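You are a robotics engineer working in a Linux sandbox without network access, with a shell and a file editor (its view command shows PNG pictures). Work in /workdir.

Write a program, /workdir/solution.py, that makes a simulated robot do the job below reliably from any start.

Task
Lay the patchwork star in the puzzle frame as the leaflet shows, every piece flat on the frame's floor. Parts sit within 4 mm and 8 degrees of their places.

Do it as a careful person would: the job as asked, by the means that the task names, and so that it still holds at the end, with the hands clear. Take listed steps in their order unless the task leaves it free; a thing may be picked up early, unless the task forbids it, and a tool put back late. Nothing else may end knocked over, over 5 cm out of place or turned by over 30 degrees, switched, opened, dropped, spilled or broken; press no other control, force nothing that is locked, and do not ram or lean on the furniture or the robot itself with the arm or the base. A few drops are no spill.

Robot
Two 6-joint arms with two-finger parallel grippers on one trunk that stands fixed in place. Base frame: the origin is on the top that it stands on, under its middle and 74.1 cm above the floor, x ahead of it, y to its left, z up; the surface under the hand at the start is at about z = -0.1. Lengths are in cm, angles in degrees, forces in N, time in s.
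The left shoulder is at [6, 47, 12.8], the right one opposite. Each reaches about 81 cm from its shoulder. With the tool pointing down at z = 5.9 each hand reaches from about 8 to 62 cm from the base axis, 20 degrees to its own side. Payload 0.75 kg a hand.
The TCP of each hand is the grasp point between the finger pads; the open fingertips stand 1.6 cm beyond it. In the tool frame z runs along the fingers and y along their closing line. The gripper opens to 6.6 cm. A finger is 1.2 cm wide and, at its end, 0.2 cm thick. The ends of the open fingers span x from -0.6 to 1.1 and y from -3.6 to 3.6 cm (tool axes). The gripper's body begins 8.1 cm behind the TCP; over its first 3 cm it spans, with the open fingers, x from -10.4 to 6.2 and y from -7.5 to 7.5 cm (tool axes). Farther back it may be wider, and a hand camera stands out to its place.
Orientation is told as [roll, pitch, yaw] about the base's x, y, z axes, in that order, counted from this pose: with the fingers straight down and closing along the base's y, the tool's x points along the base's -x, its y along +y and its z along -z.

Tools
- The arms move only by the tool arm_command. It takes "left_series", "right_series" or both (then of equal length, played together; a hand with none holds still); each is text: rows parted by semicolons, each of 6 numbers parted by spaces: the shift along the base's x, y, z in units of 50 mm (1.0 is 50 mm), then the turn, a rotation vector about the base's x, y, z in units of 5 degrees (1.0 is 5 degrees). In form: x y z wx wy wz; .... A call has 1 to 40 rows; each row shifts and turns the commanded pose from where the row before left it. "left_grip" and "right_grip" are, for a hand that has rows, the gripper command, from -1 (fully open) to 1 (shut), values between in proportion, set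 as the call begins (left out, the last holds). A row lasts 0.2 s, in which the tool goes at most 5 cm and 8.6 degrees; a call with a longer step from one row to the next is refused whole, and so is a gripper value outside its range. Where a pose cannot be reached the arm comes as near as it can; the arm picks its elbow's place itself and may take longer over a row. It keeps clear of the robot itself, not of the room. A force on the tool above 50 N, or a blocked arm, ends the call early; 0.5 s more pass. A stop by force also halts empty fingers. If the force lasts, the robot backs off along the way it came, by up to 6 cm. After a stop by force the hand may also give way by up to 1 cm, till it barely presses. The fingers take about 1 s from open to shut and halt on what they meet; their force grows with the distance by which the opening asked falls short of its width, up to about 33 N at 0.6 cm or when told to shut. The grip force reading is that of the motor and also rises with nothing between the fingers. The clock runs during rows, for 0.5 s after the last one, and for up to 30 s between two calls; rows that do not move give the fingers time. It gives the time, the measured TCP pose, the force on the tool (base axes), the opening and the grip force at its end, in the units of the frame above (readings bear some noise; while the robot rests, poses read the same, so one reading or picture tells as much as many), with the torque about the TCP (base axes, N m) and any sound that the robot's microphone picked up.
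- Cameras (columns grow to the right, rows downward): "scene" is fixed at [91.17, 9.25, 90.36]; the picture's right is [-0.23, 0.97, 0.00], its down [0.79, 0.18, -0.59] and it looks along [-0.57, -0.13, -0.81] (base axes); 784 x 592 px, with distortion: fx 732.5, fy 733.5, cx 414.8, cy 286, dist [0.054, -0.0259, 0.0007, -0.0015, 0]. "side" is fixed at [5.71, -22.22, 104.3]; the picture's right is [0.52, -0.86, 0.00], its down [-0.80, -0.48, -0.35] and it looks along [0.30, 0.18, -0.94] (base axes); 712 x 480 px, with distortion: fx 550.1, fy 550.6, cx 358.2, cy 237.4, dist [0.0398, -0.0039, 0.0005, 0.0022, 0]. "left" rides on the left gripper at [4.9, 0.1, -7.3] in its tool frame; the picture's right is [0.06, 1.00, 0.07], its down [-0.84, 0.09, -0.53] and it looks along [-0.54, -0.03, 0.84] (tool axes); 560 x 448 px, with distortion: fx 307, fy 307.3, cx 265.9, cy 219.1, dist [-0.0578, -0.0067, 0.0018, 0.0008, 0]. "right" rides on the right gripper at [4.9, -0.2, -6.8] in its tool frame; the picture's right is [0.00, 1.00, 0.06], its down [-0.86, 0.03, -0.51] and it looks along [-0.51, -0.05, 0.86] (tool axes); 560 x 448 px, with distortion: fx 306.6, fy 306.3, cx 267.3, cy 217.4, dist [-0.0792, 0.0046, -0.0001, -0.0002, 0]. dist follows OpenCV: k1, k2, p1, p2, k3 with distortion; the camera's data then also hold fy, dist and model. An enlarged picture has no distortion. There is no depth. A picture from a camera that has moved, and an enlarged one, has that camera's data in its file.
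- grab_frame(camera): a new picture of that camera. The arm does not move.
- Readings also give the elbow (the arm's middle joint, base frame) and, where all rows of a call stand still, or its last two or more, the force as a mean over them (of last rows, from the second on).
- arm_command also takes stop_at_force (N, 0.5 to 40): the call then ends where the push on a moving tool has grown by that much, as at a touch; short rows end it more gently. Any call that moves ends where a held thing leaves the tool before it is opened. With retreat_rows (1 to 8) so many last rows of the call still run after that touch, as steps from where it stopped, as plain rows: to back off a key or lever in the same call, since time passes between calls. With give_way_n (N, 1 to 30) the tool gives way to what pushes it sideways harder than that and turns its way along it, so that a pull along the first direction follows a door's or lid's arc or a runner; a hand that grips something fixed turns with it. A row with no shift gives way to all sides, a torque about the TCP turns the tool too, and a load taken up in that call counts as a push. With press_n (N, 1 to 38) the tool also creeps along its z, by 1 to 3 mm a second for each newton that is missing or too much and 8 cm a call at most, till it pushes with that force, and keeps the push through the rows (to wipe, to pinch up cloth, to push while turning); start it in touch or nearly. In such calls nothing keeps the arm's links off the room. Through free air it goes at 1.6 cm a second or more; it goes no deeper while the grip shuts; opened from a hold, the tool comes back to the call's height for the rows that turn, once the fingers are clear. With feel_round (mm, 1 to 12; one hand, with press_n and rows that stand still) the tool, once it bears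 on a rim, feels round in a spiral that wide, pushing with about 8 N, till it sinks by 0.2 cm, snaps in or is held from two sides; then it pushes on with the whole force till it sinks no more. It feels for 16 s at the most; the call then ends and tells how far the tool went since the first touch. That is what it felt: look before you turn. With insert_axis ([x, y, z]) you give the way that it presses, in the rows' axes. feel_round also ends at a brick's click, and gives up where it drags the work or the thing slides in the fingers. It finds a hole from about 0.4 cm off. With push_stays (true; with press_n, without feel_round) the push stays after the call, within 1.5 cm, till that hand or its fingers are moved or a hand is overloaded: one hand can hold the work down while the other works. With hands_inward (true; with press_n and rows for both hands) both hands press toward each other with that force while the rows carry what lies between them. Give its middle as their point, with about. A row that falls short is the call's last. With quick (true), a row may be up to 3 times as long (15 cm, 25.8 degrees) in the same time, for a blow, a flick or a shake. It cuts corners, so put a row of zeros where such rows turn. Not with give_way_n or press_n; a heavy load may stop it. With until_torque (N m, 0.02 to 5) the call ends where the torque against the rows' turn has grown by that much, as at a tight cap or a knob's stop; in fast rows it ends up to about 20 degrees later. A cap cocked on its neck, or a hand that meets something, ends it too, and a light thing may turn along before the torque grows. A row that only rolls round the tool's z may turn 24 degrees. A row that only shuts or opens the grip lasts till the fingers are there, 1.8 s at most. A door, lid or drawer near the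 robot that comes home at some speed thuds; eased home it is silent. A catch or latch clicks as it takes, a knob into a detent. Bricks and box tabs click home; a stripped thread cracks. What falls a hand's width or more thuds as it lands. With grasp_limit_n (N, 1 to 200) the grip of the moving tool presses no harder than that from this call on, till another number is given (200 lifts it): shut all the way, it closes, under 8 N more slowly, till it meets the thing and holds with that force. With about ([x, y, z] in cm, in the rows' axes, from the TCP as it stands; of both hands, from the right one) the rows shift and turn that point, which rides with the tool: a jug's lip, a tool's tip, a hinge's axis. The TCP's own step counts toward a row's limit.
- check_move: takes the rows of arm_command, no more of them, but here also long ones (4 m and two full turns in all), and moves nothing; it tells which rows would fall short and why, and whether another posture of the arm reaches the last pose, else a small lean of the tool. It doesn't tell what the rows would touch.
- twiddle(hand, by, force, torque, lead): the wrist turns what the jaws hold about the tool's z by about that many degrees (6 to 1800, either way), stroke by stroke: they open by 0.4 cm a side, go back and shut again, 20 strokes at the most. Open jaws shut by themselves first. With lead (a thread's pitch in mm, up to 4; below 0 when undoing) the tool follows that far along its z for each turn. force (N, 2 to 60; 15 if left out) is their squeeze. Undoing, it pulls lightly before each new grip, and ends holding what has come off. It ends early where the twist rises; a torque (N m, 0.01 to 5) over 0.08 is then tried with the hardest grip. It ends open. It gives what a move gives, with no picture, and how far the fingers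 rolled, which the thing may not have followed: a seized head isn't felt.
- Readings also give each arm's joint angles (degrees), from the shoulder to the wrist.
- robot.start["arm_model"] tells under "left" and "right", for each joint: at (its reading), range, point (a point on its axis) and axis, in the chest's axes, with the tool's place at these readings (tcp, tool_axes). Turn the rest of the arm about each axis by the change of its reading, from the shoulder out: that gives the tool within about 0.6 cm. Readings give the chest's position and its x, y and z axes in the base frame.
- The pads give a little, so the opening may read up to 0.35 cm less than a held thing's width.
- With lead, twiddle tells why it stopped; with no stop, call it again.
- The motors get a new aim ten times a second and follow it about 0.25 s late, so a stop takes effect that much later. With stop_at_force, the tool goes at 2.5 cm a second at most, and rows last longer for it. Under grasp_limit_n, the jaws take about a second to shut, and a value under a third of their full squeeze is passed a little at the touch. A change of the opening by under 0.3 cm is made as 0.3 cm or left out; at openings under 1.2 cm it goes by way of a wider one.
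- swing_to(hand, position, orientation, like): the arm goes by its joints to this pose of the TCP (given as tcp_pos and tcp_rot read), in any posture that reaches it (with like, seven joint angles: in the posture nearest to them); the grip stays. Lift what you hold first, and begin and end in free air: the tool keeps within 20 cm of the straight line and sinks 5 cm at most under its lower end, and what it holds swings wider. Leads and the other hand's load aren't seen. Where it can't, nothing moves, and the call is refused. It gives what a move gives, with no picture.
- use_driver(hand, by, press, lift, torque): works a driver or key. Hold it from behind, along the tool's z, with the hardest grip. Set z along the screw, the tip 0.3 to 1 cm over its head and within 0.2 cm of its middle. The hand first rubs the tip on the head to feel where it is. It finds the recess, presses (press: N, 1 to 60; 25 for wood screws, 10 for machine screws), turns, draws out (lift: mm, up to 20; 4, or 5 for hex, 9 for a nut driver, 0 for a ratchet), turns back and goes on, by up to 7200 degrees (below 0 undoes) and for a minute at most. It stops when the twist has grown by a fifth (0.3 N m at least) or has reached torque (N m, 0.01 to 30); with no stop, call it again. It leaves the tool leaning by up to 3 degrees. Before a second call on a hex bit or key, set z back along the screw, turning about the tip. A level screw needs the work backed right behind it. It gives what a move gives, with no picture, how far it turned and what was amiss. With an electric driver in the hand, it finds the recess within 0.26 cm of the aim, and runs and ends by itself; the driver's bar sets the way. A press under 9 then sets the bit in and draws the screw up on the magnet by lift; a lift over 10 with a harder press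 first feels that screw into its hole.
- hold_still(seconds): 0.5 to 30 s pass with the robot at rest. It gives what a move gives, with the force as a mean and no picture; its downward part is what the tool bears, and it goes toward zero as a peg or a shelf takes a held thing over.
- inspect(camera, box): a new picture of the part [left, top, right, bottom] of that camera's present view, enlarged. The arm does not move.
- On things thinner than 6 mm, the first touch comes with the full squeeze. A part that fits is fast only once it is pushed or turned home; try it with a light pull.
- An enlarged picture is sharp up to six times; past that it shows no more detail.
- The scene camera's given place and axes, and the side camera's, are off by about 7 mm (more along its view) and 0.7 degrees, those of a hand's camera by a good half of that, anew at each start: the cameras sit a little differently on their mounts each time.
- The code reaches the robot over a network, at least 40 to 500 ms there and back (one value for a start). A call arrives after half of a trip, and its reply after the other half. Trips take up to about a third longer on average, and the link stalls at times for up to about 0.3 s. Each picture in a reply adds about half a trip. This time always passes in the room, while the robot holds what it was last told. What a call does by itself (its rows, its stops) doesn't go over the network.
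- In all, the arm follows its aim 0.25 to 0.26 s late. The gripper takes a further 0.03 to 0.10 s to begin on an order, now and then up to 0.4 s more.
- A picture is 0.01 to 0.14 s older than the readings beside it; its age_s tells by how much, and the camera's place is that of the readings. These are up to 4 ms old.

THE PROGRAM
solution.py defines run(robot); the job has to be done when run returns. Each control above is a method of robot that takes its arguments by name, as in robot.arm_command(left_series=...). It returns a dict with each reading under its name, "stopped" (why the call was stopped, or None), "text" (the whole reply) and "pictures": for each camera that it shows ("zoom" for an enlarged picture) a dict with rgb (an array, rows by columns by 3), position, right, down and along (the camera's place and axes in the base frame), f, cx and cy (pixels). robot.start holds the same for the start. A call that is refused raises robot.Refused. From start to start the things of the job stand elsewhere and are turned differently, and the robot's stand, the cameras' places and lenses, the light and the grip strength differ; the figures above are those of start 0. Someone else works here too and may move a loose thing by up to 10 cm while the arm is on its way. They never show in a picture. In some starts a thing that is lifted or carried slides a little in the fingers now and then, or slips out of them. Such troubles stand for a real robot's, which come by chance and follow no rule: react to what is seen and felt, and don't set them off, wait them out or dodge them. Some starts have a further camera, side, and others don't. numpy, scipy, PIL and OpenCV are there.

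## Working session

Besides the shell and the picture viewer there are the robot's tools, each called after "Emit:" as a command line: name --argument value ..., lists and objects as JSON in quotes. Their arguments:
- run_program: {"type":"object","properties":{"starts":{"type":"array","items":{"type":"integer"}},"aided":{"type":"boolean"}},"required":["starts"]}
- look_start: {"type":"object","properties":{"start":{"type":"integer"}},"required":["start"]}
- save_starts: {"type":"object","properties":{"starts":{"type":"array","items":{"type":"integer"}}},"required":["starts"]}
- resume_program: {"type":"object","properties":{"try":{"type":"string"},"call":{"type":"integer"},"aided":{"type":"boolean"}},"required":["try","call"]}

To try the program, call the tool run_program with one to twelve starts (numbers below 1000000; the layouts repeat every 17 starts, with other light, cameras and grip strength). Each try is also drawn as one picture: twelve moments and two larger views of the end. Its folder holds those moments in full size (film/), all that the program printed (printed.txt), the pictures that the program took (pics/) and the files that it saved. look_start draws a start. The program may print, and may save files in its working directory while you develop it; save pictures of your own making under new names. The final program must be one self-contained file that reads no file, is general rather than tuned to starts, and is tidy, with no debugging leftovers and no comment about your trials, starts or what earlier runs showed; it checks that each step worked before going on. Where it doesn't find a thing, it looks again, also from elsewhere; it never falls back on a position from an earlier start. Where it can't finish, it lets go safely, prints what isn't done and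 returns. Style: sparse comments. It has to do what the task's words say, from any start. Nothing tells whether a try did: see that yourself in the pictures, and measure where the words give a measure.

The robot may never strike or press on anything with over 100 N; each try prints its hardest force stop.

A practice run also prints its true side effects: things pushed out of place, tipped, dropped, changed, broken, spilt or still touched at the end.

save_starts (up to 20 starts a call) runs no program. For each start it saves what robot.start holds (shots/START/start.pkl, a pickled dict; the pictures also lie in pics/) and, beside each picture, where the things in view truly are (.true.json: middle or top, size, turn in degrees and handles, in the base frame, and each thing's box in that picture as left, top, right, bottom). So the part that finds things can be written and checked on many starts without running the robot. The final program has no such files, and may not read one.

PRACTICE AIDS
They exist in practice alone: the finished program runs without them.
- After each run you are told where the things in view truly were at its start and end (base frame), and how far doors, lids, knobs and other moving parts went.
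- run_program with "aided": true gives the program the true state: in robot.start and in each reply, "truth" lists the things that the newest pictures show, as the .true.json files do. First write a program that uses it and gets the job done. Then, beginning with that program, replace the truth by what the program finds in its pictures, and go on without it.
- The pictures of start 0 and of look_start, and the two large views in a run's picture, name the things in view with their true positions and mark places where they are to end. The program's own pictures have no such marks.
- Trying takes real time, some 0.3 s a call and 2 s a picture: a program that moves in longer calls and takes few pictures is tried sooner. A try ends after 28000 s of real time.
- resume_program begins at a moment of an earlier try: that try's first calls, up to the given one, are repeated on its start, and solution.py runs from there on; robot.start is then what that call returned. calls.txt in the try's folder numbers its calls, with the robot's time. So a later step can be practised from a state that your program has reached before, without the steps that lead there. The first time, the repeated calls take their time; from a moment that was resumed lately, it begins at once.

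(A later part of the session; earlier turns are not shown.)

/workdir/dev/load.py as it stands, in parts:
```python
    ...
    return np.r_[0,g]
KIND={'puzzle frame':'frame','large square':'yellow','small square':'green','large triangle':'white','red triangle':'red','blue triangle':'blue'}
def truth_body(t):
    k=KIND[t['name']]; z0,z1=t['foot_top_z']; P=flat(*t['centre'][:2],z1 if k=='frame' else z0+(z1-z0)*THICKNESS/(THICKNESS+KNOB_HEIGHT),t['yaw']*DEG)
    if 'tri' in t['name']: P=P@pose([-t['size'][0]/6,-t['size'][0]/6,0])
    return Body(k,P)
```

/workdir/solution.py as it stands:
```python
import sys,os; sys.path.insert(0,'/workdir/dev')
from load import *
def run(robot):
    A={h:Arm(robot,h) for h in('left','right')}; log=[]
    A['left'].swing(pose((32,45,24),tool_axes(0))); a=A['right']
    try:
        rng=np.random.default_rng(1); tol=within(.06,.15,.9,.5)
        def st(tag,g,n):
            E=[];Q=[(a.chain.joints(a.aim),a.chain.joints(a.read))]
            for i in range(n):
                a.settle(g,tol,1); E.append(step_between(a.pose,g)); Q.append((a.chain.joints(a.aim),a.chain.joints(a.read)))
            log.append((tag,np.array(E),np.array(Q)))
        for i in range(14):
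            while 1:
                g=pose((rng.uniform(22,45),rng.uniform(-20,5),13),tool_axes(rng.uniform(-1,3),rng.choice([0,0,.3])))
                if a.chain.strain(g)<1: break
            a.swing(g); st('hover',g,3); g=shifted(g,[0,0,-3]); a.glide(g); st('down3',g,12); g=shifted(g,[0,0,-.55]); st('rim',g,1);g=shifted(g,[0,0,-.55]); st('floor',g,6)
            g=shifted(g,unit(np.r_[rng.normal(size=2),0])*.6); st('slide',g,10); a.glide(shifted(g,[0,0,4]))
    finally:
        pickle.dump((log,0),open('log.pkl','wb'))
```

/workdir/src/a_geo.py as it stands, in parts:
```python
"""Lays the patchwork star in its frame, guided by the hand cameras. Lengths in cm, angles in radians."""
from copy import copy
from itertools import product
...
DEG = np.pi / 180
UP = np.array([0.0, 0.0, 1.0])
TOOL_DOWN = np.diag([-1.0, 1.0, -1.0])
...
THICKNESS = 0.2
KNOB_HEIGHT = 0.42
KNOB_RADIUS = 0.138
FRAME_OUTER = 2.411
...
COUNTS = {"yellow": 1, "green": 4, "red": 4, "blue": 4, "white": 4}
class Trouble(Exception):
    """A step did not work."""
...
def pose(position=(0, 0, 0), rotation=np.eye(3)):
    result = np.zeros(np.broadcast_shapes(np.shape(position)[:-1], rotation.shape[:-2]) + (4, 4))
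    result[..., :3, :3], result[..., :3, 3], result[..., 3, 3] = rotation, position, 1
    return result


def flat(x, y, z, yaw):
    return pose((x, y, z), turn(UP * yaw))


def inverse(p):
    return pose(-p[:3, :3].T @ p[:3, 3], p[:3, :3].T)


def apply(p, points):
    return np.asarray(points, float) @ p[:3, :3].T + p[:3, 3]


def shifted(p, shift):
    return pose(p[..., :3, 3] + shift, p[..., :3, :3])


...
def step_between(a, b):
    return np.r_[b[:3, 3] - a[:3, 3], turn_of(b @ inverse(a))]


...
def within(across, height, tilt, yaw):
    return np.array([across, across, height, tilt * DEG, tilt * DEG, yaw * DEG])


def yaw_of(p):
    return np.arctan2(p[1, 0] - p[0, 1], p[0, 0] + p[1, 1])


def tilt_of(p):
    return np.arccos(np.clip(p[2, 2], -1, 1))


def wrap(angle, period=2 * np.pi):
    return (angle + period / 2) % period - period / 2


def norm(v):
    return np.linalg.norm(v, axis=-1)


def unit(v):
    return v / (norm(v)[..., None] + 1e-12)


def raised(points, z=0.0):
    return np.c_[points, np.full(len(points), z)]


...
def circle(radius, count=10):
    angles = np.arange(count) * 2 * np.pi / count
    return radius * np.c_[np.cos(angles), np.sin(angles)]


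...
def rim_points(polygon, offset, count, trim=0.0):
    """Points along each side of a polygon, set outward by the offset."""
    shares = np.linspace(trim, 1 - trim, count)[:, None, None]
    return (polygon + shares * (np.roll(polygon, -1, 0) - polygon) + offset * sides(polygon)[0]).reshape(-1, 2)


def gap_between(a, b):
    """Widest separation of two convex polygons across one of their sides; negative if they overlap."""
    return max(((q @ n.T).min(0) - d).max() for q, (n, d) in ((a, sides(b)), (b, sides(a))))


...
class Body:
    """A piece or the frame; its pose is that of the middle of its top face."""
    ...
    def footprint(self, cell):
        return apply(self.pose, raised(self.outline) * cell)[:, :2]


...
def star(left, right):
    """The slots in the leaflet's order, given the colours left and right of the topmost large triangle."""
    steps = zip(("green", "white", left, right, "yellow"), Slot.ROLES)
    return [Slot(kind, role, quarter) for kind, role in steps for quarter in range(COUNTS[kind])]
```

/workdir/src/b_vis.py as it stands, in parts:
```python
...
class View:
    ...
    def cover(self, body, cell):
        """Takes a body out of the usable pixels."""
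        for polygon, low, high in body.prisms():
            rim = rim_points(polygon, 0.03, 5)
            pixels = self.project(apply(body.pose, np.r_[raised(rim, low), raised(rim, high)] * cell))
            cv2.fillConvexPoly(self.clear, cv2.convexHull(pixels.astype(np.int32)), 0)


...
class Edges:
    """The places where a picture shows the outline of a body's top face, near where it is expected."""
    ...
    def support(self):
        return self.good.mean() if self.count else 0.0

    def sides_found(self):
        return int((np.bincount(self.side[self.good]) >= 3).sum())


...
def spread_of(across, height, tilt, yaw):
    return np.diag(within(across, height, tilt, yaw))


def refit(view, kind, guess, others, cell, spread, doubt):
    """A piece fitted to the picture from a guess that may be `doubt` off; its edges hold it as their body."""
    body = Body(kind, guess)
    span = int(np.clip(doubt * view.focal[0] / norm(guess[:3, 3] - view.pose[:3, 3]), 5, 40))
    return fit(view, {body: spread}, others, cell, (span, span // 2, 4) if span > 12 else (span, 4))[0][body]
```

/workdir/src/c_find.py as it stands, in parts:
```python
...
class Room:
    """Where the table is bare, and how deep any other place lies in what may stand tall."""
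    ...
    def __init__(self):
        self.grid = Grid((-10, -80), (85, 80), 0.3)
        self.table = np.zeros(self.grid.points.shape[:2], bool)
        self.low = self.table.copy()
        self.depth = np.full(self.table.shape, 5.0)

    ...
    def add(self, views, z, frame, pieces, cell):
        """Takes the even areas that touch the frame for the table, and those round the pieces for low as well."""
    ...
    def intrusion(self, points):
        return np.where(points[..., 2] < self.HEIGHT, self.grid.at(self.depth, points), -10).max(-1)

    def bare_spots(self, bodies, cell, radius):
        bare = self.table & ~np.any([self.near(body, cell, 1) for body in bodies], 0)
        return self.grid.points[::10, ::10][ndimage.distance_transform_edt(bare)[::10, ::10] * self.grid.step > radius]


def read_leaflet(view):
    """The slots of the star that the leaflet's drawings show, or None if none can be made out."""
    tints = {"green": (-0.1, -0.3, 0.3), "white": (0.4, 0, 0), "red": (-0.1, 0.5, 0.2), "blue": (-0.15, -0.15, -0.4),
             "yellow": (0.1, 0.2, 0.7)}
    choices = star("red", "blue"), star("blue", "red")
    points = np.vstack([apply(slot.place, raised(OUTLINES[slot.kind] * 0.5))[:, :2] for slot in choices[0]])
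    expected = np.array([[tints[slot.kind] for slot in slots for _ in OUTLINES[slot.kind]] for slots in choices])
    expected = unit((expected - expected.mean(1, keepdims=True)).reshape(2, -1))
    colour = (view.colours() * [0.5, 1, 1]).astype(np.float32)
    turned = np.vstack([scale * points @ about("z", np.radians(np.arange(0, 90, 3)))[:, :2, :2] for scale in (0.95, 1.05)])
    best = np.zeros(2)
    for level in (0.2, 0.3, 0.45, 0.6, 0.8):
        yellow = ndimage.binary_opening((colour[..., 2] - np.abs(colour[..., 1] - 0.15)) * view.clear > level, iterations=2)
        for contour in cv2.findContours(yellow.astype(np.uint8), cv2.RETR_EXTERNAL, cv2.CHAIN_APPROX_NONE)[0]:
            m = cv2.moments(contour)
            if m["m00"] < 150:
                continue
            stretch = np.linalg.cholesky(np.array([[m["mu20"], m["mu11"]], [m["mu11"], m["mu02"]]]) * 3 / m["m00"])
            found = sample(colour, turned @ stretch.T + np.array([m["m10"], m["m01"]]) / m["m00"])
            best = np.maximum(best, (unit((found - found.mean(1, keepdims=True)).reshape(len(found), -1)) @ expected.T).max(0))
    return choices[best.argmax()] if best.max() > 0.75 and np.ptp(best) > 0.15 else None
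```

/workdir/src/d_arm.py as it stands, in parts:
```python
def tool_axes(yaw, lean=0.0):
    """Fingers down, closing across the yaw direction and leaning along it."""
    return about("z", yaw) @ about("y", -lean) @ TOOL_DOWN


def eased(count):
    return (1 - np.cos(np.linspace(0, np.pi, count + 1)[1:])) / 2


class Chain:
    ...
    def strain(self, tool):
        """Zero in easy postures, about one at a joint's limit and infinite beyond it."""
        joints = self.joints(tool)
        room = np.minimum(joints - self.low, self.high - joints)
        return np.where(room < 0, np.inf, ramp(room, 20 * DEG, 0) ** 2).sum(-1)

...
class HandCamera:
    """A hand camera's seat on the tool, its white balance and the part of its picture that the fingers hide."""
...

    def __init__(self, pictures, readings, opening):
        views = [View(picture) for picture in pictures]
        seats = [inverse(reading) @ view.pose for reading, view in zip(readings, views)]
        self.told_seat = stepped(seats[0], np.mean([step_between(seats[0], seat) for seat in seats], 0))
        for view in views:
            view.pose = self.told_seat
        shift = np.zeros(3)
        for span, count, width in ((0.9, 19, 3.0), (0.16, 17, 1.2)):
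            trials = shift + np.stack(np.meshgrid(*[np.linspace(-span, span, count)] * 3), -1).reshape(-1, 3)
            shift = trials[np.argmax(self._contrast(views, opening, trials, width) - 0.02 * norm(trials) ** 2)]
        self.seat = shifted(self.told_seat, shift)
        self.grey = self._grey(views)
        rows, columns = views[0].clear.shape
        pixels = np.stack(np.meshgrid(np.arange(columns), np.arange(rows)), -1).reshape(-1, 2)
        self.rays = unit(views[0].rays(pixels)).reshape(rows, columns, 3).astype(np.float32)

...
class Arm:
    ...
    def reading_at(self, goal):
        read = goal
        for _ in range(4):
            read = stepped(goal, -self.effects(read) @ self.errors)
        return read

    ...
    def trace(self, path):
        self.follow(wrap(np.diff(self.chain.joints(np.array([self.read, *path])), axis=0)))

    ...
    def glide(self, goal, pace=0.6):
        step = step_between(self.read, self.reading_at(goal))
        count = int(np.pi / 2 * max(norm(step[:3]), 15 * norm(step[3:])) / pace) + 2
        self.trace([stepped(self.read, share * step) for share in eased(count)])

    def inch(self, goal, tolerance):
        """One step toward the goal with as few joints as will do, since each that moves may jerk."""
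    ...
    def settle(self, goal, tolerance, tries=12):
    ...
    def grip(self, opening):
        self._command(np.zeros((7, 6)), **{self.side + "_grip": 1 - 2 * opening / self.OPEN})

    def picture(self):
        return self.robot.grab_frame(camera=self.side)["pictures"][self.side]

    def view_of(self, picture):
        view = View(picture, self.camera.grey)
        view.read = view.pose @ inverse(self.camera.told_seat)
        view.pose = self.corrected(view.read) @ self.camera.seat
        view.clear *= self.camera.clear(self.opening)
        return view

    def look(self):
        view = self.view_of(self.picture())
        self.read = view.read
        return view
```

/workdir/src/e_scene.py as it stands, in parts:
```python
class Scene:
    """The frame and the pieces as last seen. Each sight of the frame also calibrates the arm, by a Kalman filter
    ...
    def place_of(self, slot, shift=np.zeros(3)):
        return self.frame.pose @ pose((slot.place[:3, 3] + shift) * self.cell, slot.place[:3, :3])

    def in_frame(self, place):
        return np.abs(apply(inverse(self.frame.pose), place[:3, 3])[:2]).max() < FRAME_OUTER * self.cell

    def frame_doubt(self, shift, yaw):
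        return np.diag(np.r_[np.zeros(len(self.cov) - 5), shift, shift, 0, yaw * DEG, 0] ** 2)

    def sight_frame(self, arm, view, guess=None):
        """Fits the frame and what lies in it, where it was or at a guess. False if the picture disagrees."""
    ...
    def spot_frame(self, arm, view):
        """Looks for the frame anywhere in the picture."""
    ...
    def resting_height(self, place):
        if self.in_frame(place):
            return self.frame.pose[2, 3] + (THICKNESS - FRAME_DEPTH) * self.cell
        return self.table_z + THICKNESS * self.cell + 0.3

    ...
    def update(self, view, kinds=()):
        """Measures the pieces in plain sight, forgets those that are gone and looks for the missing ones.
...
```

```bash
cd /workdir && cat > src/f_plan.py <<'EOF'
YAWS = np.radians(np.arange(0, 360, 10))
LEANS = np.radians([0, -10, 10, -20, 20, -28, 30])
PAD = np.array([0.28, 0, 0.9])
GRIP_HEIGHT = 0.26
GRIP_OPENING = 2.5
GRIPPER_BODY = raised(rim_points(np.array([[-10.4, -7.5], [6.5, -7.5], [6.5, 7.5], [-10.4, 7.5]]), 0, 4), -8.1)
Plan = namedtuple("Plan", "cost arm piece grip place slot")


class Planner:
    """Chooses arms, grips, viewpoints and paths."""

    def __init__(self, scene, room):
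        self.scene, self.room = scene, room

    def crowding(self, tools):
        body = GRIPPER_BODY @ np.swapaxes(tools[..., :3, :3], -1, -2) + tools[..., None, :3, 3]
        return 0.5 * np.maximum(self.room.intrusion(body) + 1, 0) ** 2

    def viewpoint(self, arm, target, distance, yaw, slant=0.0):
        """A tool pose that has the target in the free part of the picture."""
        axes = tool_axes(yaw + YAWS[:, None], np.radians(np.arange(-20, 51, 10)))
        rays = axes @ unit(np.array([-0.36, 0, 1]))
        tools = pose(target - distance * rays - axes @ arm.camera.seat[:3, 3], axes)
        cost = (arm.chain.strain(tools) + wrap(YAWS)[:, None] ** 2 + ((np.arccos(-rays[..., 2]) - slant) / 0.6) ** 2
                + self.crowding(tools) + np.maximum(self.scene.table_z + 9 - tools[..., 2, 3], 0) * 100)
        if cost.min() > 100 and distance < 60:
            return self.viewpoint(arm, target, distance + 5, yaw, slant)
        if np.isinf(cost.min()):
            raise Trouble("no view of that place is in reach")
        return tools[np.unravel_index(cost.argmin(), cost.shape)]

    def path(self, arm, goal):
        """Readings that lead to the goal, bowed away from whatever stands near the way."""
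        path = arm.chain.arc(arm.read, arm.reading_at(goal))
        bow = np.sin(np.pi * eased(len(path)))[:, None]
        options = []
        for shift in product((0, -4, 4, -9, 9), (0, -6, 6), (0, 8)):
            tools = shifted(path, bow * shift)
            options.append((self.crowding(tools).max() + np.minimum(arm.chain.strain(tools), 60).mean()
                            + 0.05 * norm(np.multiply(shift, (1, 1, 4))), tools))
        return min(options, key=itemgetter(0))[1]

    def grips(self):
        return pose(UP * GRIP_HEIGHT * self.scene.cell, tool_axes(YAWS[:, None], LEANS)) @ pose(-PAD)

    def grip_costs(self, arm, piece, place):
        """How awkward each grip is with the piece at this place."""
        tools, cell = place @ self.grips(), self.scene.cell
        cost = (np.maximum(arm.chain.strain(tools), arm.chain.strain(shifted(tools, 6 * UP)))
                + self.crowding(tools) + 0.2 * np.abs(LEANS / 0.35) + 0.4 * (LEANS / 0.35) ** 4)
        for other in self.scene.pieces:
            if other is not piece and norm(other.pose[:3, 3] - place[:3, 3]) < 6:
                knob = apply(other.pose, UP * KNOB_HEIGHT * cell) - tools[..., :3, 3]
                x, y, z = np.einsum("...i,...ij->j...", knob, tools[..., :3, :3])
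                depth = np.maximum(1.6 - z, 0)
                room = np.hypot(np.maximum(np.abs(x - PAD[0]) - 0.5 - 0.3 * depth, 0),
                                np.maximum(np.abs(y) - GRIP_OPENING / 2 - 0.15 - 0.41 * depth, 0))
                cost = cost + 12 * np.maximum(KNOB_RADIUS * cell + 0.7 - room, 0) ** 2
        return cost

    def direct(self, piece, slot):
        plans = []
        for arm in self.scene.arms:
            taking = self.grip_costs(arm, piece, piece.pose)
            for yaw in np.arange(0, 6, piece.period):
                place = self.scene.place_of(slot) @ flat(0, 0, 0, yaw)
                cost = taking + self.grip_costs(arm, piece, place)
                way = 0.01 * norm(place[:3, 3] - piece.pose[:3, 3]) + 0.05 * abs(wrap(yaw_of(place) - yaw_of(piece.pose)))
                plans.append(Plan(cost.min() + way, arm, piece, self.grips().reshape(-1, 4, 4)[cost.argmin()], place, slot))
        return min(plans, key=itemgetter(0))

    def by_way_of_a_stop(self, piece, slots):
        """A plan to set the piece down where it can be taken again, turned or by the other arm."""
        scene, cell = self.scene, self.scene.cell
        others = [other for other in scene.pieces if other is not piece]
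        radius = norm(piece.outline).max() * cell
        stops = list(raised(self.room.bare_spots([scene.frame, *others], cell, radius + 0.5), scene.table_z + THICKNESS * cell))
        stops = sorted(stops, key=lambda stop: abs(stop[1]) + 0.3 * abs(stop[0] - 25))[:60]
        middle = np.r_[scene.frame.pose[:2, 3], scene.resting_height(scene.frame.pose)]
        if all(gap_between(circle(radius, 16) + middle[:2], other.footprint(cell)) > 0.7 for other in others):
            stops.append(middle)
        turned = (np.arange(len(YAWS))[:, None] + np.arange(len(YAWS))) % len(YAWS)
        taking = {arm: self.grip_costs(arm, piece, piece.pose) for arm in scene.arms}
        laying = {arm: np.min([self.grip_costs(arm, piece, scene.place_of(slot) @ flat(0, 0, 0, yaw))
                               for slot in slots for yaw in np.arange(0, 6, piece.period)], 0) for arm in scene.arms}
        plans = [Plan(np.inf, None, piece, None, None, None)]
        for stop in stops:
            there = {arm: self.grip_costs(arm, piece, pose(stop))[turned] for arm in scene.arms}
            onward = np.min([(there[arm] + laying[arm]).min((1, 2)) for arm in scene.arms], 0)
            way = 0.01 * (norm(stop - piece.pose[:3, 3]) + norm(stop - middle))
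            for arm in scene.arms:
                cost = there[arm] + taking[arm] + onward[:, None, None]
                yaw, *grip = np.unravel_index(cost.argmin(), cost.shape)
                plans.append(Plan(cost.min() + way + 2, arm, piece, self.grips()[tuple(grip)], flat(*stop, YAWS[yaw]), None))
        return min(plans, key=itemgetter(0))

    def next_move(self, pieces, slots):
        """The easiest move of the best pairing of pieces and slots; a piece astray in the frame goes first."""
        plans = [[self.direct(piece, slot) for slot in slots] for piece in pieces]
        for row in plans:
            row[:] = [plan._replace(cost=np.inf) if self.scene.in_the_way(plan.slot, plan.piece) else plan for plan in row]
        pairs = zip(*linear_sum_assignment([[min(plan.cost, 5) for plan in row] for row in plans]))
        plan = min((plans[row][column] for row, column in pairs),
                   key=lambda plan: (not self.scene.in_frame(plan.piece.pose), plan.cost))
        if plan.cost > 2.5:
            plan = min(plan, self.by_way_of_a_stop(plan.piece, [plan.slot]), key=itemgetter(0))
        if plan.cost > 40:
            raise Trouble(f"a {plan.piece.kind} piece or its place is out of reach")
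        return plan


EOF
python - <<'EOF'
s=open('/workdir/src/e_scene.py').read().rstrip('\n')+'''

    def in_the_way(self, slot, piece):
        outline = Body(slot.kind, self.place_of(slot)).footprint(self.cell)
        return [other for other in self.pieces
                if other is not piece and gap_between(outline, other.footprint(self.cell)) < -0.3]

    def offset(self, piece, slot, shift=np.zeros(3)):
        """How far a piece is from its slot: across, in height, in tilt and in yaw."""
        local = inverse(self.place_of(slot, shift)) @ piece.pose
        return np.abs([norm(local[:2, 3]), local[2, 3], tilt_of(local), wrap(yaw_of(local), piece.period)])

    def occupant(self, slot):
        for piece in self.pieces:
            if piece.kind == slot.kind and (self.offset(piece, slot) < (0.33, 0.15, 2.5 * DEG, 5 * DEG)).all():
                return piece
        return None


'''
open('/workdir/src/e_scene.py','w').write(s)
s=open('/workdir/src/c_find.py').read()
s=s.replace("self.depth = np.full(self.table.shape, 5.0)","self.depth = np.maximum(np.abs(self.grid.points[..., 0] - 30) - 22, -10)")
open('/workdir/src/c_find.py','w').write(s)
EOF
cat > src/g_job.py <<'EOF'
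class Job:
    CARRY = 4.2

    def __init__(self, robot):
        self.arms = [Arm(robot, "left"), Arm(robot, "right")]
        self.scene, self.room = Scene(self.arms), Room()
        self.planner = Planner(self.scene, self.room)
        self.slots = None
        self.out = sorted(self.arms, key=lambda arm: -abs(arm.read[1, 3]))
        self.held = None

    def travel(self, arm, goal):
        """Takes the hand to a pose above the work, with the other arm out of the way."""
        self.park(but=arm)
        self.out = [arm]
        self.cross(arm, goal)

    def cross(self, arm, goal):
        level = self.scene.table_z + (1 + 0.55 * (self.held is not None)) * self.scene.cell + 3
        if arm.pose[2, 3] < level - 0.5:
            arm.glide(shifted(arm.pose, UP * (level - arm.pose[2, 3])), 1.2)
        above = shifted(goal, UP * max(level - goal[2, 3], 0))
        arm.trace(self.planner.path(arm, above))
        if goal[2, 3] < level - 0.3:
            arm.glide(goal, 1.0)

    def park(self, but=None):
        for arm in [arm for arm in self.out if arm is not but]:
            self.cross(arm, pose(arm.chain.shoulder + (24, 0, 12), TOOL_DOWN))
            self.out.remove(arm)

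    def aim_camera(self, arm, target, distance, yaw=None, slant=0.0):
        yaw = yaw_of(arm.pose[:3, :3] @ TOOL_DOWN) if yaw is None else yaw
        self.travel(arm, self.planner.viewpoint(arm, np.asarray(target, float), distance, yaw, slant))

    def look_at(self, arm, *where):
        self.aim_camera(arm, *where)
        return arm.look()

    def sweep(self, arm, turn_by):
        """Takes the camera over the arm's half of the table, stop by stop."""
        side = np.sign(arm.chain.shoulder[1])
        for x, y in ((22, 52), (42, 52), (42, 33), (22, 33), (22, 14), (42, 14), (34, -3)):
            self.aim_camera(arm, (x, side * y, 0), 36, turn_by - side * np.pi / 2)
            yield arm.picture(), arm.read

    def find_frame(self, arm):
        """Looks for the frame where it was, then all round that place."""
        last = self.scene.frame.pose[:3, 3] if self.scene.frame else np.array([34.0, 0, 2])
        for index, (x, y) in enumerate(((0, 0), (0, -9), (9, 0), (0, 9), (-9, 0), (0, -20), (0, 20))):
            heading = np.arctan2(*(last - arm.chain.shoulder)[1::-1]) + 0.8 * (-1) ** index
            if self.scene.spot_frame(arm, self.look_at(arm, last + (x, y, 0), 30, heading if index else None)):
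                return
        raise Trouble("the frame is not to be seen")

    def calibrate(self, arm, views):
        for distance, turn_by in views:
            middle = self.scene.frame.pose[:3, 3]
            heading = np.arctan2(*(middle - arm.chain.shoulder)[1::-1])
            if not self.scene.spot_frame(arm, self.look_at(arm, middle, distance, heading + turn_by * DEG, 20 * DEG)):
                self.find_frame(arm)

    def read_leaflet(self, arm):
        middle = self.scene.frame.pose[:3, 3]
        for (x, y), distance in product(((24, -8), (24, 6), (24, -22), (32, -8), (14, -8)), (28, 20)):
            self.slots = read_leaflet(self.look_at(arm, middle + (x, y, 6), distance, 0.0, 55 * DEG))
            if self.slots:
                return
        raise Trouble("the leaflet could not be read")

    def prepare(self):
        pictures = []
        for arm in self.arms:
            taken, readings = zip(*self.sweep(arm, 0))
            arm.camera = HandCamera(taken, readings, arm.opening)
            pictures += [(arm, picture) for picture in taken]
            self.find_frame(arm)
            self.calibrate(arm, ((27, -70), (38, 0), (27, 80)))
        views = [arm.view_of(picture) for arm, picture in pictures]
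        for view in views:
            self.scene.update(view, COUNTS)
        self.room.add(views, self.scene.table_z, self.scene.frame, self.scene.pieces, self.scene.cell)
        self.read_leaflet(self.arms[-1])
        for arm in self.arms[::-1]:
            self.calibrate(arm, ((17, 30), (17, -120)))

    def approach(self, slots):
        """Plans a move and looks closely at its piece, until plan and picture agree."""
        scene, seen, looker = self.scene, [], None
        for _ in range(6):
            laid = [scene.occupant(slot) for slot in self.slots]
            pieces = [piece for piece in scene.pieces if piece.kind == slots[0].kind and piece not in laid]
            if not pieces:
                break
            plan = self.planner.next_move(pieces, slots)
            if plan.arm is looker and plan.piece in seen:
                return plan
            looker, plan.piece.seen_from = plan.arm, np.inf
            yaw = yaw_of((plan.piece.pose @ plan.grip)[:3, :3] @ TOOL_DOWN)
            seen = scene.update(self.look_at(looker, plan.piece.pose[:3, 3], 19, yaw, 15 * DEG))
        raise Trouble(f"no {slots[0].kind} piece is to be found")

    def take(self, plan):
        arm, piece, scene = plan.arm, plan.piece, self.scene
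        self.travel(arm, piece.pose @ shifted(plan.grip, 3.3 * UP))
        arm.grip(GRIP_OPENING)
        for height, tolerance in ((2.2, within(0.15, 0.4, 1.5, 1.5)), (0, within(0.13, 0.13, 1.2, 1.5))):
            self.sight_piece(arm, piece, spread_of(0.3, 0.1, 0.5, 2))
            arm.settle(piece.pose @ shifted(plan.grip, height * UP), tolerance)
        self.sight_piece(arm, piece, spread_of(0.15, 0.05, 0.3, 1))
        arm.grip(0)
        if abs(arm.opening - 2 * KNOB_RADIUS * scene.cell) > 0.5:
            raise Trouble("the fingers missed the knob")
        self.sight_piece(arm, piece, spread_of(0.2, 0.05, 1, 3))
        scene.pieces.remove(piece)
        self.held = Body(piece.kind, inverse(arm.pose) @ piece.pose)

    def sight_piece(self, arm, piece, spread):
        others = [other for other in self.scene.pieces if other is not piece]
        edges = refit(arm.look(), piece.kind, piece.pose, others, self.scene.cell, spread, 2 * spread[0, 0])
        if edges.support() < 0.6 or edges.sides_found() < 2:
            raise Trouble("the piece is not where it was")
        piece.pose = edges.body.pose

    def sight_held(self, arm):
        """Measures how the piece sits in the fingers. Returns the view of everything else."""
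        view, cell = arm.look(), self.scene.cell
        guess = arm.pose @ self.held.pose
        edges = refit(view, self.held.kind, guess, [], cell, spread_of(0.05, 0.03, 0.5, 1), 0.2)
        if edges.support() < 0.8:
            slid = refit(view, self.held.kind, guess, [], cell, spread_of(0.3, 0.3, 6, 8), 0.9)
            edges = max(edges, slid, key=Edges.support)
        if edges.support() < 0.5 or arm.opening < 0.5:
            raise Trouble("the piece is not in the fingers as it was")
        self.held.pose = inverse(arm.pose) @ edges.body.pose
        view.cover(edges.body, cell)
        return view

    def lay(self, plan):
        arm, slot, scene = plan.arm, plan.slot, self.scene
        turned = flat(0, 0, 0, yaw_of(inverse(scene.place_of(slot)) @ plan.place))
        rim = THICKNESS * scene.cell
        exact = 0.12 if slot.offset.any() else 0.05

        def goal(offset, height):
            return shifted(scene.place_of(slot, slot.outward + offset), height * UP) @ turned @ inverse(self.held.pose)

        def sight():
            if not scene.sight_frame(arm, self.sight_held(arm)):
                raise Trouble("the frame is not where it was")

        self.travel(arm, goal(slot.offset, self.CARRY))
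        sight()
        arm.settle(goal(slot.offset, self.CARRY - 0.6), within(0.2, 0.4, 1.5, 1))
        arm.glide(goal(slot.offset, rim + 0.8))
        sight()
        arm.settle(goal(slot.offset, rim + 0.35), within(exact, 0.12, 0.8, 0.5), 20)
        arm.inch(goal(slot.offset, rim - 0.2), within(exact, 0.15, 1.2, 0.5))
        arm.settle(goal(slot.offset, 0.3), within(0.15, 0.15, 1.2, 0.6), 5)
        if slot.offset.any():
            sight()
            arm.settle(goal(0, 0.25), within(0.06, 0.15, 1.2, 0.5))
        arm.settle(goal(0, 0.03), within(0.1, 0.1, 1.5, 0.7), 3)
        self.release(arm)

    def set_down(self, plan):
        arm = plan.arm
        self.travel(arm, shifted(plan.place, self.CARRY * UP) @ inverse(self.held.pose))
        view = self.sight_held(arm)
        if self.scene.in_frame(plan.place) and not self.scene.sight_frame(arm, view):
            raise Trouble("the frame is not where it was")
        goal = plan.place @ inverse(self.held.pose)
        arm.glide(shifted(goal, 1.5 * UP))
        arm.glide(shifted(goal, 0.5 * UP))
        arm.settle(shifted(goal, 0.05 * UP), within(0.3, 0.1, 1.5, 3), 4)
        self.release(arm)

    def release(self, arm):
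        """Lets go, backs off and looks at how the piece lies."""
        scene = self.scene
        piece, self.held = Body(self.held.kind, arm.pose @ self.held.pose), None
        scene.pieces.append(piece)
        scene.cov += scene.frame_doubt(0.1, 0.5)
        arm.grip(GRIP_OPENING)
        arm.glide(shifted(arm.pose, 3 * UP))
        arm.grip(Arm.OPEN)
        view = self.look_at(arm, piece.pose[:3, 3], 18, None, 15 * DEG)
        if scene.in_frame(piece.pose) and not scene.sight_frame(arm, view):
            raise Trouble("the frame is not where it was")
        scene.update(view)

    def open_slots(self):
        return [slot for slot in self.slots if not self.scene.occupant(slot)]

    def build(self):
        for _ in range(40):
            slots = self.open_slots()
            if not slots:
                return
            plan = self.approach([slot for slot in slots if slot.kind == slots[0].kind])
            self.take(plan)
            (self.lay if plan.slot else self.set_down)(plan)


def run(robot):
    job = Job(robot)
    job.prepare()
    job.build()
    job.park()
EOF
sed -i 's/^from copy import copy/from collections import namedtuple\nfrom copy import copy/' src/a_geo.py
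cat > dev/trace_tail.py <<'EOF'


# ---- development tail ----
import pickle as _pk, time as _tm, traceback as _tb, os as _os
np.set_printoptions(precision=2, suppress=True, linewidth=200)
_KIND={'puzzle frame':'frame','large square':'yellow','small square':'green','large triangle':'white','red triangle':'red','blue triangle':'blue'}
class _Rec:
    def __init__(s, robot):
        s.r=robot; s.start=robot.start; s.Refused=robot.Refused; s.calls=[]; s.t=0; s.truth=robot.start.get('truth')
    def __getattr__(s, name):
        def f(**kw):
            try: r=getattr(s.r,name)(**kw)
            except s.Refused as e:
                s.calls.append((name,kw,str(e))); raise
            q=dict(r); q['pictures']={c:{k:v for k,v in p.items() if k!='rgb'} for c,p in r.get('pictures',{}).items()}
            s.calls.append((name,kw,q)); s.t=r.get('t',s.t)
            if name=='grab_frame': s.truth=r.get('truth')
            else: s.last=r
            return r
        return f
_G={}
def _log(*a):
    r=_G['rec']; print('[%d %.0fs]'%(len(r.calls),r.t),*a,file=_G['out'],flush=True)
def _hook(cls,name,before=None,after=None):
    f=getattr(cls,name)
    def g(s,*a,**k):
        m=before(s,*a,**k) if before else None
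        r=f(s,*a,**k)
        if after: after(s,m,r,*a,**k)
        return r
    setattr(cls,name,g)
def _pp(p): return '(%.2f %.2f %.2f y%.0f t%.1f)'%(*p[:3,3],yaw_of(p)/DEG,tilt_of(p)/DEG)
def _tbody(t):
    k=_KIND[t['name']]; z0,z1=t['foot_top_z']; P=flat(*t['centre'][:2],z1 if k=='frame' else z0+(z1-z0)*THICKNESS/(THICKNESS+KNOB_HEIGHT),t['yaw']*DEG)
    if 'tri' in t['name']: P=P@pose([-t['size'][0]/6,-t['size'][0]/6,0])
    b=Body(k,P); b.tilt=t['tilt']; return b
def _vs(b):
    T=[_tbody(t) for t in _G['rec'].truth or [] if _KIND.get(t['name'])==b.kind]
    if not T: return ''
    t=min(T,key=lambda t:norm(t.pose[:3,3]-b.pose[:3,3]))
    return 'vs truth %s %.1f tilt %s'%(b.pose[:3,3]-t.pose[:3,3],wrap(yaw_of(b.pose)-yaw_of(t.pose),b.period)/DEG,t.tilt)
exec(open('/workdir/dev/hooks.py').read())
_run=run
def run(robot, out='trace.txt', save=True):
    rec=_G['rec']=_Rec(robot); _G['out']=open(out,'w'); t0=_tm.time(); c0=_tm.process_time()
    try: _run(rec)
    except Exception as e:
        _log(_tb.format_exc()); print('CRASH',repr(e))
    finally:
        _log('real %.0f cpu %.0f pics %d'%(_tm.time()-t0,_tm.process_time()-c0,sum(c[0]=='grab_frame' for c in rec.calls)))
        if save: _pk.dump((robot.start,rec.calls),open('rec.pkl','wb'))
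EOF
cat > dev/hooks.py <<'EOF'
def _d(s): return np.r_[s[:3]*10,s[3:]/DEG].round(1)
_hook(Job,'__init__',after=lambda s,*a:_G.update(job=s))
_hook(Trouble,'__init__',before=lambda s,*a:_log('TROUBLE',*a))
_fit=fit
def fit(view,*a,**k):
    r=_fit(view,*a,**k); _G['fit']=(view,r[0]); return r
def _ed():
    e=_G['fit'][1]; g=np.concatenate([x.good for x in e.values()]); f=next(iter(e.values()))
    return 'sup %.2f n%d sides %d all %.2f n%d'%(f.support(),f.count,f.sides_found(),g.mean() if len(g) else 0,len(g))
_hook(Scene,'sight_frame',before=lambda s,arm,*a:inverse(s.frame.pose)@arm.pose if s.frame else None,
      after=lambda s,m,r,arm,view,guess=None:_log('  frame',arm.side[0],'guess' if guess is not None else '',r,_ed(),*((_d(step_between(m,inverse(s.frame.pose)@arm.pose)) if m is not None else '','cell %.3f'%s.cell,_pp(s.frame.pose)) if r else ())))
def _prep(s,*a):
    for arm in s.arms: _log(arm.side,'seat',arm.camera.seat[:3,3]-arm.camera.told_seat[:3,3],arm.camera.grey,arm.errors[:6]/DEG)
    r=_G['rec']; r.truth=r.start.get('truth')
    _log('cell',s.scene.cell,r.truth and r.truth[0]['size'][0]/2/FRAME_OUTER,_vs(s.scene.frame),'first',s.slots[8].kind,'pieces',len(s.scene.pieces))
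    for p in s.scene.pieces: _log('   ',p.kind,_pp(p.pose),_vs(p))
_hook(Job,'prepare',after=_prep)
def _take(s,p):
    g=p.grip[:3,:3]@TOOL_DOWN
    _log('TAKE',p.piece.kind,p.arm.side,_pp(p.piece.pose),'->',_pp(p.place),'slot',s.slots.index(p.slot) if p.slot else None,'cost %.2f yaw %.0f lean %.0f'%(p.cost,yaw_of(g)/DEG,np.arcsin(g[2,0])/DEG),_vs(p.piece))
def _knob(s): return 'knob %s axis %s'%(((apply(s.held.pose,UP*GRIP_HEIGHT*s.scene.cell)-PAD)*10).round(1),(s.held.pose[:2,2]/DEG).round(1))
_hook(Job,'take',before=_take,after=lambda s,m,r,p:_log('  held',p.arm.opening,_knob(s)))
_hook(Job,'sight_piece',before=lambda s,arm,p,*a:p.pose,after=lambda s,m,r,arm,p,*a:_log('  piece',_ed(),_d(step_between(m,p.pose))))
_hook(Job,'sight_held',before=lambda s,*a:s.held.pose,after=lambda s,m,r,*a:_log('  inhand',_ed(),_d(step_between(m,s.held.pose)),_knob(s)))
_hook(Arm,'settle',before=lambda s,*a:len(_G['rec'].calls),after=lambda s,m,r,goal,*a:_log('    settle',r,len(_G['rec'].calls)-m,_d(step_between(s.pose,goal)),_G['rec'].last[s.side+'_wrist_force']))
def _rel(s,m,r,*a):
    sc=s.scene; P=[p for p in sc.pieces if p.kind==m[0]]
    if not P: return _log('LAID lost')
    p=min(P,key=lambda p:norm(p.pose[:3,3]-m[1][:3,3])); sl=min([x for x in s.slots if x.kind==p.kind],key=lambda x:sc.offset(p,x)[0])
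    _log('LAID',p.kind,'moved',_d(step_between(m[1],p.pose)),'off',sc.offset(p,sl)*[10,10,1/DEG,1/DEG],'from aim %.1f'%(sc.offset(p,sl,sl.outward)[0]*10),'open',len(s.open_slots()),'known',len(sc.pieces),_vs(p),'frame',_vs(sc.frame))
_hook(Job,'release',before=lambda s,arm,*a:(s.held.kind,arm.pose@s.held.pose),after=_rel)
EOF
cat > dev/build.sh <<'EOF'
#!/bin/bash
# build.sh [final] | build.sh dev "extra python"
cd /workdir
cat src/*.py > solution.py
if [ "$1" != final ]; then
python - "$2" <<'PY'
import sys
t=open('/workdir/dev/trace_tail.py').read().replace("exec(open('/workdir/dev/hooks.py').read())",open('/workdir/dev/hooks.py').read())
open('/workdir/solution.py','a').write(t+sys.argv[1]+'\n')
PY
fi
python -c "import solution" && wc -l solution.py; rm -rf __pycache__
EOF
chmod +x dev/build.sh
cat > dev/replay.py <<'EOF'
"""replay(run, stop) re-runs a recorded try offline up to call `stop`; returns the program's globals."""
import glob,pickle,cv2,numpy as np
class End(BaseException): pass
class Fake:
    class Refused(Exception): pass
    def __init__(s,run,stop=None):
        s.dir=f'/workdir/runs/{run}'; s.start,s.calls=pickle.load(open(s.dir+'/rec.pkl','rb')); s.i=0; s.stop=stop or len(s.calls)
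        files=sorted([f for f in glob.glob(s.dir+'/pics/*.png') if '/000_' not in f],key=lambda f:int(f.split('/')[-1].split('_')[0]))
        idx=[i for i,c in enumerate(s.calls) if isinstance(c[2],dict) and c[2]['pictures']]
        s.files=dict(zip(idx,files)); s.complete=len(idx)==len(files)
    def reply(s,i):
        r=dict(s.calls[i][2]); r['pictures']={c:dict(p,rgb=cv2.imdecode(p['png'],1) if 'png' in p else cv2.imread(s.files[i])[...,::-1].copy()) for c,p in r['pictures'].items()}; return r
    def __getattr__(s,name):
        def f(**kw):
            if s.i>=s.stop: raise End()
            c=s.calls[s.i]; s.i+=1
            if c[0]!=name: print('diverged at',s.i); raise End()
            if isinstance(c[2],str): raise s.Refused(c[2])
            return s.reply(s.i-1)
        return f
def program(run=None):
    f=f'/workdir/runs/{run}/solution.py' if run else '/workdir/solution.py'
    g={}; exec(compile(open(f).read(),f,'exec'),g); return g
def replay(run,stop=None,g=None):
    g=g or program(run); g['fake']=Fake(run,stop)
    try: g['run'](g['fake'],'/workdir/tmp/trace.txt',False)
    except End: pass
    return g
EOF
dev/build.sh dev "Job.build=lambda s:None"
```

```text
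1378 solution.py
```

Emit:
run_program --starts '[4]' --aided true

```text
start 4: the program ran to its end; ended at 173 s after 59 calls; force stops 0; side effects: none; picture: runs/014_start4/film.png
truly, at the start (base frame, cm): puzzle frame middle [35.9, 0.0, 0.7], turned -86.0 degrees; large square middle [43.6, -23.1, 1.5], turned 81.0 degrees; red triangle middle [23.4, 34.7, 1.5], turned -57.0 degrees; red triangle middle [47.7, -34.6, 1.5], turned -76.0 degrees; red triangle middle [43.2, 19.3, 1.5], turned -131.0 degrees; red triangle middle [48.8, -37.2, 1.5], turned 110.0 degrees; blue triangle middle [28.5, 20.1, 1.5], turned 4.0 degrees; blue triangle middle [33.7, 39.2, 1.5], turned 11.0 degrees; blue triangle middle [34.0, 31.8, 1.5], turned 44.0 degrees; blue triangle middle [42.0, 31.3, 1.5], turned 41.0 degrees; large triangle middle [13.3, -21.1, 1.0], turned 144.0 degrees; large triangle middle [26.2, -40.3, 1.5], turned 144.0 degrees; large triangle middle [36.3, -25.9, 1.5], turned -43.0 degrees; large triangle middle [34.0, -40.2, 1.5], turned -170.0 degrees; small square middle [10.2, 12.9, 1.0], turned -70.0 degrees; small square middle [32.4, 22.8, 1.5], turned 59.0 degrees
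truly, at the end (base frame, cm): puzzle frame middle [35.9, 0.0, 0.7], turned -86.0 degrees; large square middle [43.6, -23.1, 1.5], turned 81.0 degrees; red triangle middle [23.4, 34.7, 1.5], turned -57.0 degrees; red triangle middle [47.7, -34.6, 1.5], turned -76.0 degrees; red triangle middle [43.2, 19.3, 1.5], turned -131.0 degrees; red triangle middle [48.8, -37.2, 1.5], turned 110.0 degrees; blue triangle middle [28.5, 20.1, 1.5], turned 4.0 degrees; blue triangle middle [33.7, 39.2, 1.5], turned 11.0 degrees; blue triangle middle [34.0, 31.8, 1.5], turned 44.0 degrees; blue triangle middle [42.0, 31.3, 1.5], turned 41.0 degrees; large triangle middle [13.3, -21.1, 1.0], turned 144.0 degrees; large triangle middle [26.2, -40.3, 1.5], turned 144.0 degrees; large triangle middle [36.3, -25.9, 1.5], turned -43.0 degrees; large triangle middle [34.0, -40.2, 1.5], turned -170.0 degrees; small square middle [10.2, 12.9, 1.0], turned -70.0 degrees; small square middle [32.4, 22.8, 1.5], turned 59.0 degrees
```

```bash
cd /workdir && cat runs/014_start4/trace.txt | cut -c1-200
```

```text
[17 39s]   frame l guess True sup 1.00 n242 sides 8 all 1.00 n242  cell 4.433 (36.99 1.13 2.04 y3 t0.0)
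[19 43s]   frame l  True sup 1.00 n246 sides 8 all 1.00 n246 [ 1.2 -1.4 -3.5  0.5  0.2  0. ] cell 4.374 (37.15 1.09 2.09 y5 t0.0)
[21 48s]   frame l  True sup 1.00 n216 sides 8 all 1.00 n216 [-1.2 -1.4  1.2 -0.1 -0.3 -0. ] cell 4.389 (37.07 1.07 1.86 y4 t0.0)
[23 52s]   frame l  True sup 1.00 n240 sides 8 all 1.00 n240 [-1.3  1.3 -1.2  0.1 -0.1  0. ] cell 4.387 (37.11 0.94 1.73 y4 t0.0)
[40 90s]   frame r  True sup 1.00 n214 sides 8 all 1.00 n214 [ 8.4 11.8  2.7  2.4  0.6 -3.8] cell 4.391 (36.77 0.65 1.65 y4 t0.0)
[42 96s]   frame r  True sup 1.00 n249 sides 8 all 1.00 n249 [ 0.3  0.1 -0.1 -0.1  0.  -0.1] cell 4.391 (36.75 0.63 1.68 y4 t0.0)
[44 100s]   frame r  True sup 1.00 n215 sides 8 all 1.00 n215 [-0.4  0.2 -0.  -0.1 -0.   0.1] cell 4.391 (36.77 0.63 1.70 y4 t0.0)
[46 104s]   frame r  True sup 1.00 n246 sides 8 all 1.00 n246 [ 0.8 -0.2  0.5  0.1  0.1  0.1] cell 4.392 (36.71 0.58 1.71 y4 t0.0)
[50 127s]   frame r  True sup 1.00 n209 sides 7 all 1.00 n209 [ 0.4 -0.2 -0.4  0.   0.2  0. ] cell 4.391 (36.70 0.57 1.69 y4 t0.0)
[52 135s]   frame r  True sup 0.98 n228 sides 7 all 0.98 n228 [ 1.1  1.3  0.2 -0.   0.3  0. ] cell 4.390 (36.59 0.52 1.71 y3 t0.0)
[55 153s]   frame l  True sup 1.00 n234 sides 7 all 1.00 n234 [ 0.8  0.1  0.3  0.3 -0.1  0.2] cell 4.390 (36.65 0.49 1.72 y3 t0.0)
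[57 161s]   frame l  True sup 1.00 n199 sides 6 all 1.00 n199 [-0.4 -0.6  0.2 -0.1  0.  -0.1] cell 4.391 (36.69 0.49 1.73 y3 t0.0)
[57 161s] left seat [ 0.44 -0.04 -0.32] [0.   0.05 0.08] [-0.63  0.43 -0.1   4.59 -1.34 -0.57]
[57 161s] right seat [ 0.46  0.14 -0.44] [0.   0.05 0.07] [-0.34  0.12 -0.46  1.64 -1.22  3.67]
[57 161s] cell 4.391392732383335 4.39651596847781 vs truth [0.79 0.49 0.03] -0.7 tilt 0 first blue pieces 17
[57 161s]     red (22.71 35.62 0.87 y-57 t0.0) vs truth [ 0.3   0.71 -0.1 ] 0.5 tilt 0
[57 161s]     blue (34.26 31.68 1.02 y44 t0.1) vs truth [0.28 0.89 0.04] 0.1 tilt 0
[57 161s]     blue (33.52 39.03 0.78 y11 t0.0) vs truth [ 0.39  0.68 -0.2 ] -0.2 tilt 0
[57 161s]     green (42.62 40.59 0.90 y13 t0.1) vs truth [10.22 17.79 -0.07] 44.2 tilt 0
[57 161s]     blue (42.14 31.12 0.91 y40 t0.1) vs truth [ 0.21  0.83 -0.06] -1.0 tilt 0
[57 161s]     green (32.92 23.42 0.80 y59 t0.0) vs truth [ 0.52  0.62 -0.17] -0.2 tilt 0
[57 161s]     red (43.66 21.04 0.98 y-131 t0.0) vs truth [0.53 0.73 0.01] 0.2 tilt 0
[57 161s]     blue (28.37 19.88 0.83 y3 t0.1) vs truth [ 0.54  0.55 -0.14] -0.6 tilt 0
[57 161s]     green (10.87 13.44 0.50 y20 t0.0) vs truth [0.67 0.54 0.03] -0.3 tilt 0
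[57 161s]     yellow (44.49 -22.59 1.02 y81 t0.0) vs truth [0.89 0.51 0.05] -0.1 tilt 0
[57 161s]     white (28.57 -39.56 0.87 y144 t0.0) vs truth [ 0.95  0.51 -0.1 ] -0.3 tilt 0
[57 161s]     white (35.77 -38.53 0.88 y-170 t0.1) vs truth [ 0.94  0.49 -0.09] -0.1 tilt 0
[57 161s]     white (35.82 -25.32 0.84 y-43 t0.0) vs truth [ 0.95  0.63 -0.13] 0.3 tilt 0
[57 161s]     green (42.89 -37.44 0.81 y49 t0.1) vs truth [ 32.69 -50.34   0.34] 29.5 tilt 0
[57 161s]     red (47.93 -33.45 0.84 y-77 t0.0) vs truth [ 1.1   0.63 -0.14] -0.6 tilt 0
[57 161s]     red (50.79 -36.99 0.84 y110 t0.0) vs truth [ 1.07  0.64 -0.13] 0.4 tilt 0
[57 161s]     white (15.66 -20.53 0.62 y144 t0.1) vs truth [0.94 0.34 0.15] -0.2 tilt 0
[59 173s] real 134 cpu 14 pics 27
```

```bash
cd /workdir && sed -i 's/found = sample(colour, turned @ stretch.T/found = sample(colour, turned * [1, -1] @ stretch.T/' src/c_find.py && wc -l src/* && dev/build.sh dev
```

```text
  191 src/a_geo.py
  220 src/b_vis.py
  151 src/c_find.py
  261 src/d_arm.py
  151 src/e_scene.py
  112 src/f_plan.py
  209 src/g_job.py
 1295 total
1378 solution.py
```

Emit:
run_program --starts '[4]' --aided true

```text
start 4: the program ran to its end; ended at 890 s after 507 calls; force stops 0; side effects: none; picture: runs/015_start4/film.png
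truly, at the start (base frame, cm): puzzle frame middle [35.9, 0.0, 0.7], turned -86.0 degrees; large square middle [43.6, -23.1, 1.5], turned 81.0 degrees; red triangle middle [23.4, 34.7, 1.5], turned -57.0 degrees; red triangle middle [47.7, -34.6, 1.5], turned -76.0 degrees; red triangle middle [43.2, 19.3, 1.5], turned -131.0 degrees; red triangle middle [48.8, -37.2, 1.5], turned 110.0 degrees; blue triangle middle [28.5, 20.1, 1.5], turned 4.0 degrees; blue triangle middle [33.7, 39.2, 1.5], turned 11.0 degrees; blue triangle middle [34.0, 31.8, 1.5], turned 44.0 degrees; blue triangle middle [42.0, 31.3, 1.5], turned 41.0 degrees; large triangle middle [13.3, -21.1, 1.0], turned 144.0 degrees; large triangle middle [26.2, -40.3, 1.5], turned 144.0 degrees; large triangle middle [36.3, -25.9, 1.5], turned -43.0 degrees; large triangle middle [34.0, -40.2, 1.5], turned -170.0 degrees; small square middle [10.2, 12.9, 1.0], turned -70.0 degrees; small square middle [32.4, 22.8, 1.5], turned 59.0 degrees
truly, at the end (base frame, cm): puzzle frame middle [36.0, -0.4, 0.7], turned -86.0 degrees; large square middle [43.5, -23.1, 1.5], turned 81.0 degrees; red triangle middle [26.5, 26.3, 1.5], turned -58.0 degrees; red triangle middle [38.7, -6.8, 2.3], turned -177.0 degrees; red triangle middle [29.5, -3.2, 2.3], turned 94.0 degrees; red triangle middle [48.8, -37.2, 1.5], turned 110.0 degrees; blue triangle middle [28.5, 20.1, 1.5], turned 4.0 degrees; blue triangle middle [33.7, 39.2, 1.5], turned 11.0 degrees; blue triangle middle [34.0, 31.8, 1.5], turned 44.0 degrees; blue triangle middle [42.0, 31.3, 1.5], turned 41.0 degrees; large triangle middle [35.4, 8.3, 2.3], turned 49.0 degrees; large triangle middle [27.2, -1.0, 2.3], turned 139.0 degrees; large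 triangle middle [44.7, 0.3, 2.3], turned -41.0 degrees; large triangle middle [36.5, -9.3, 2.3], turned -131.0 degrees; small square middle [28.9, 5.7, 2.3], turned -86.0 degrees; small square middle [42.1, 6.7, 2.3], turned 94.0 degrees
CRASH Trouble('the piece is not where it was')
```

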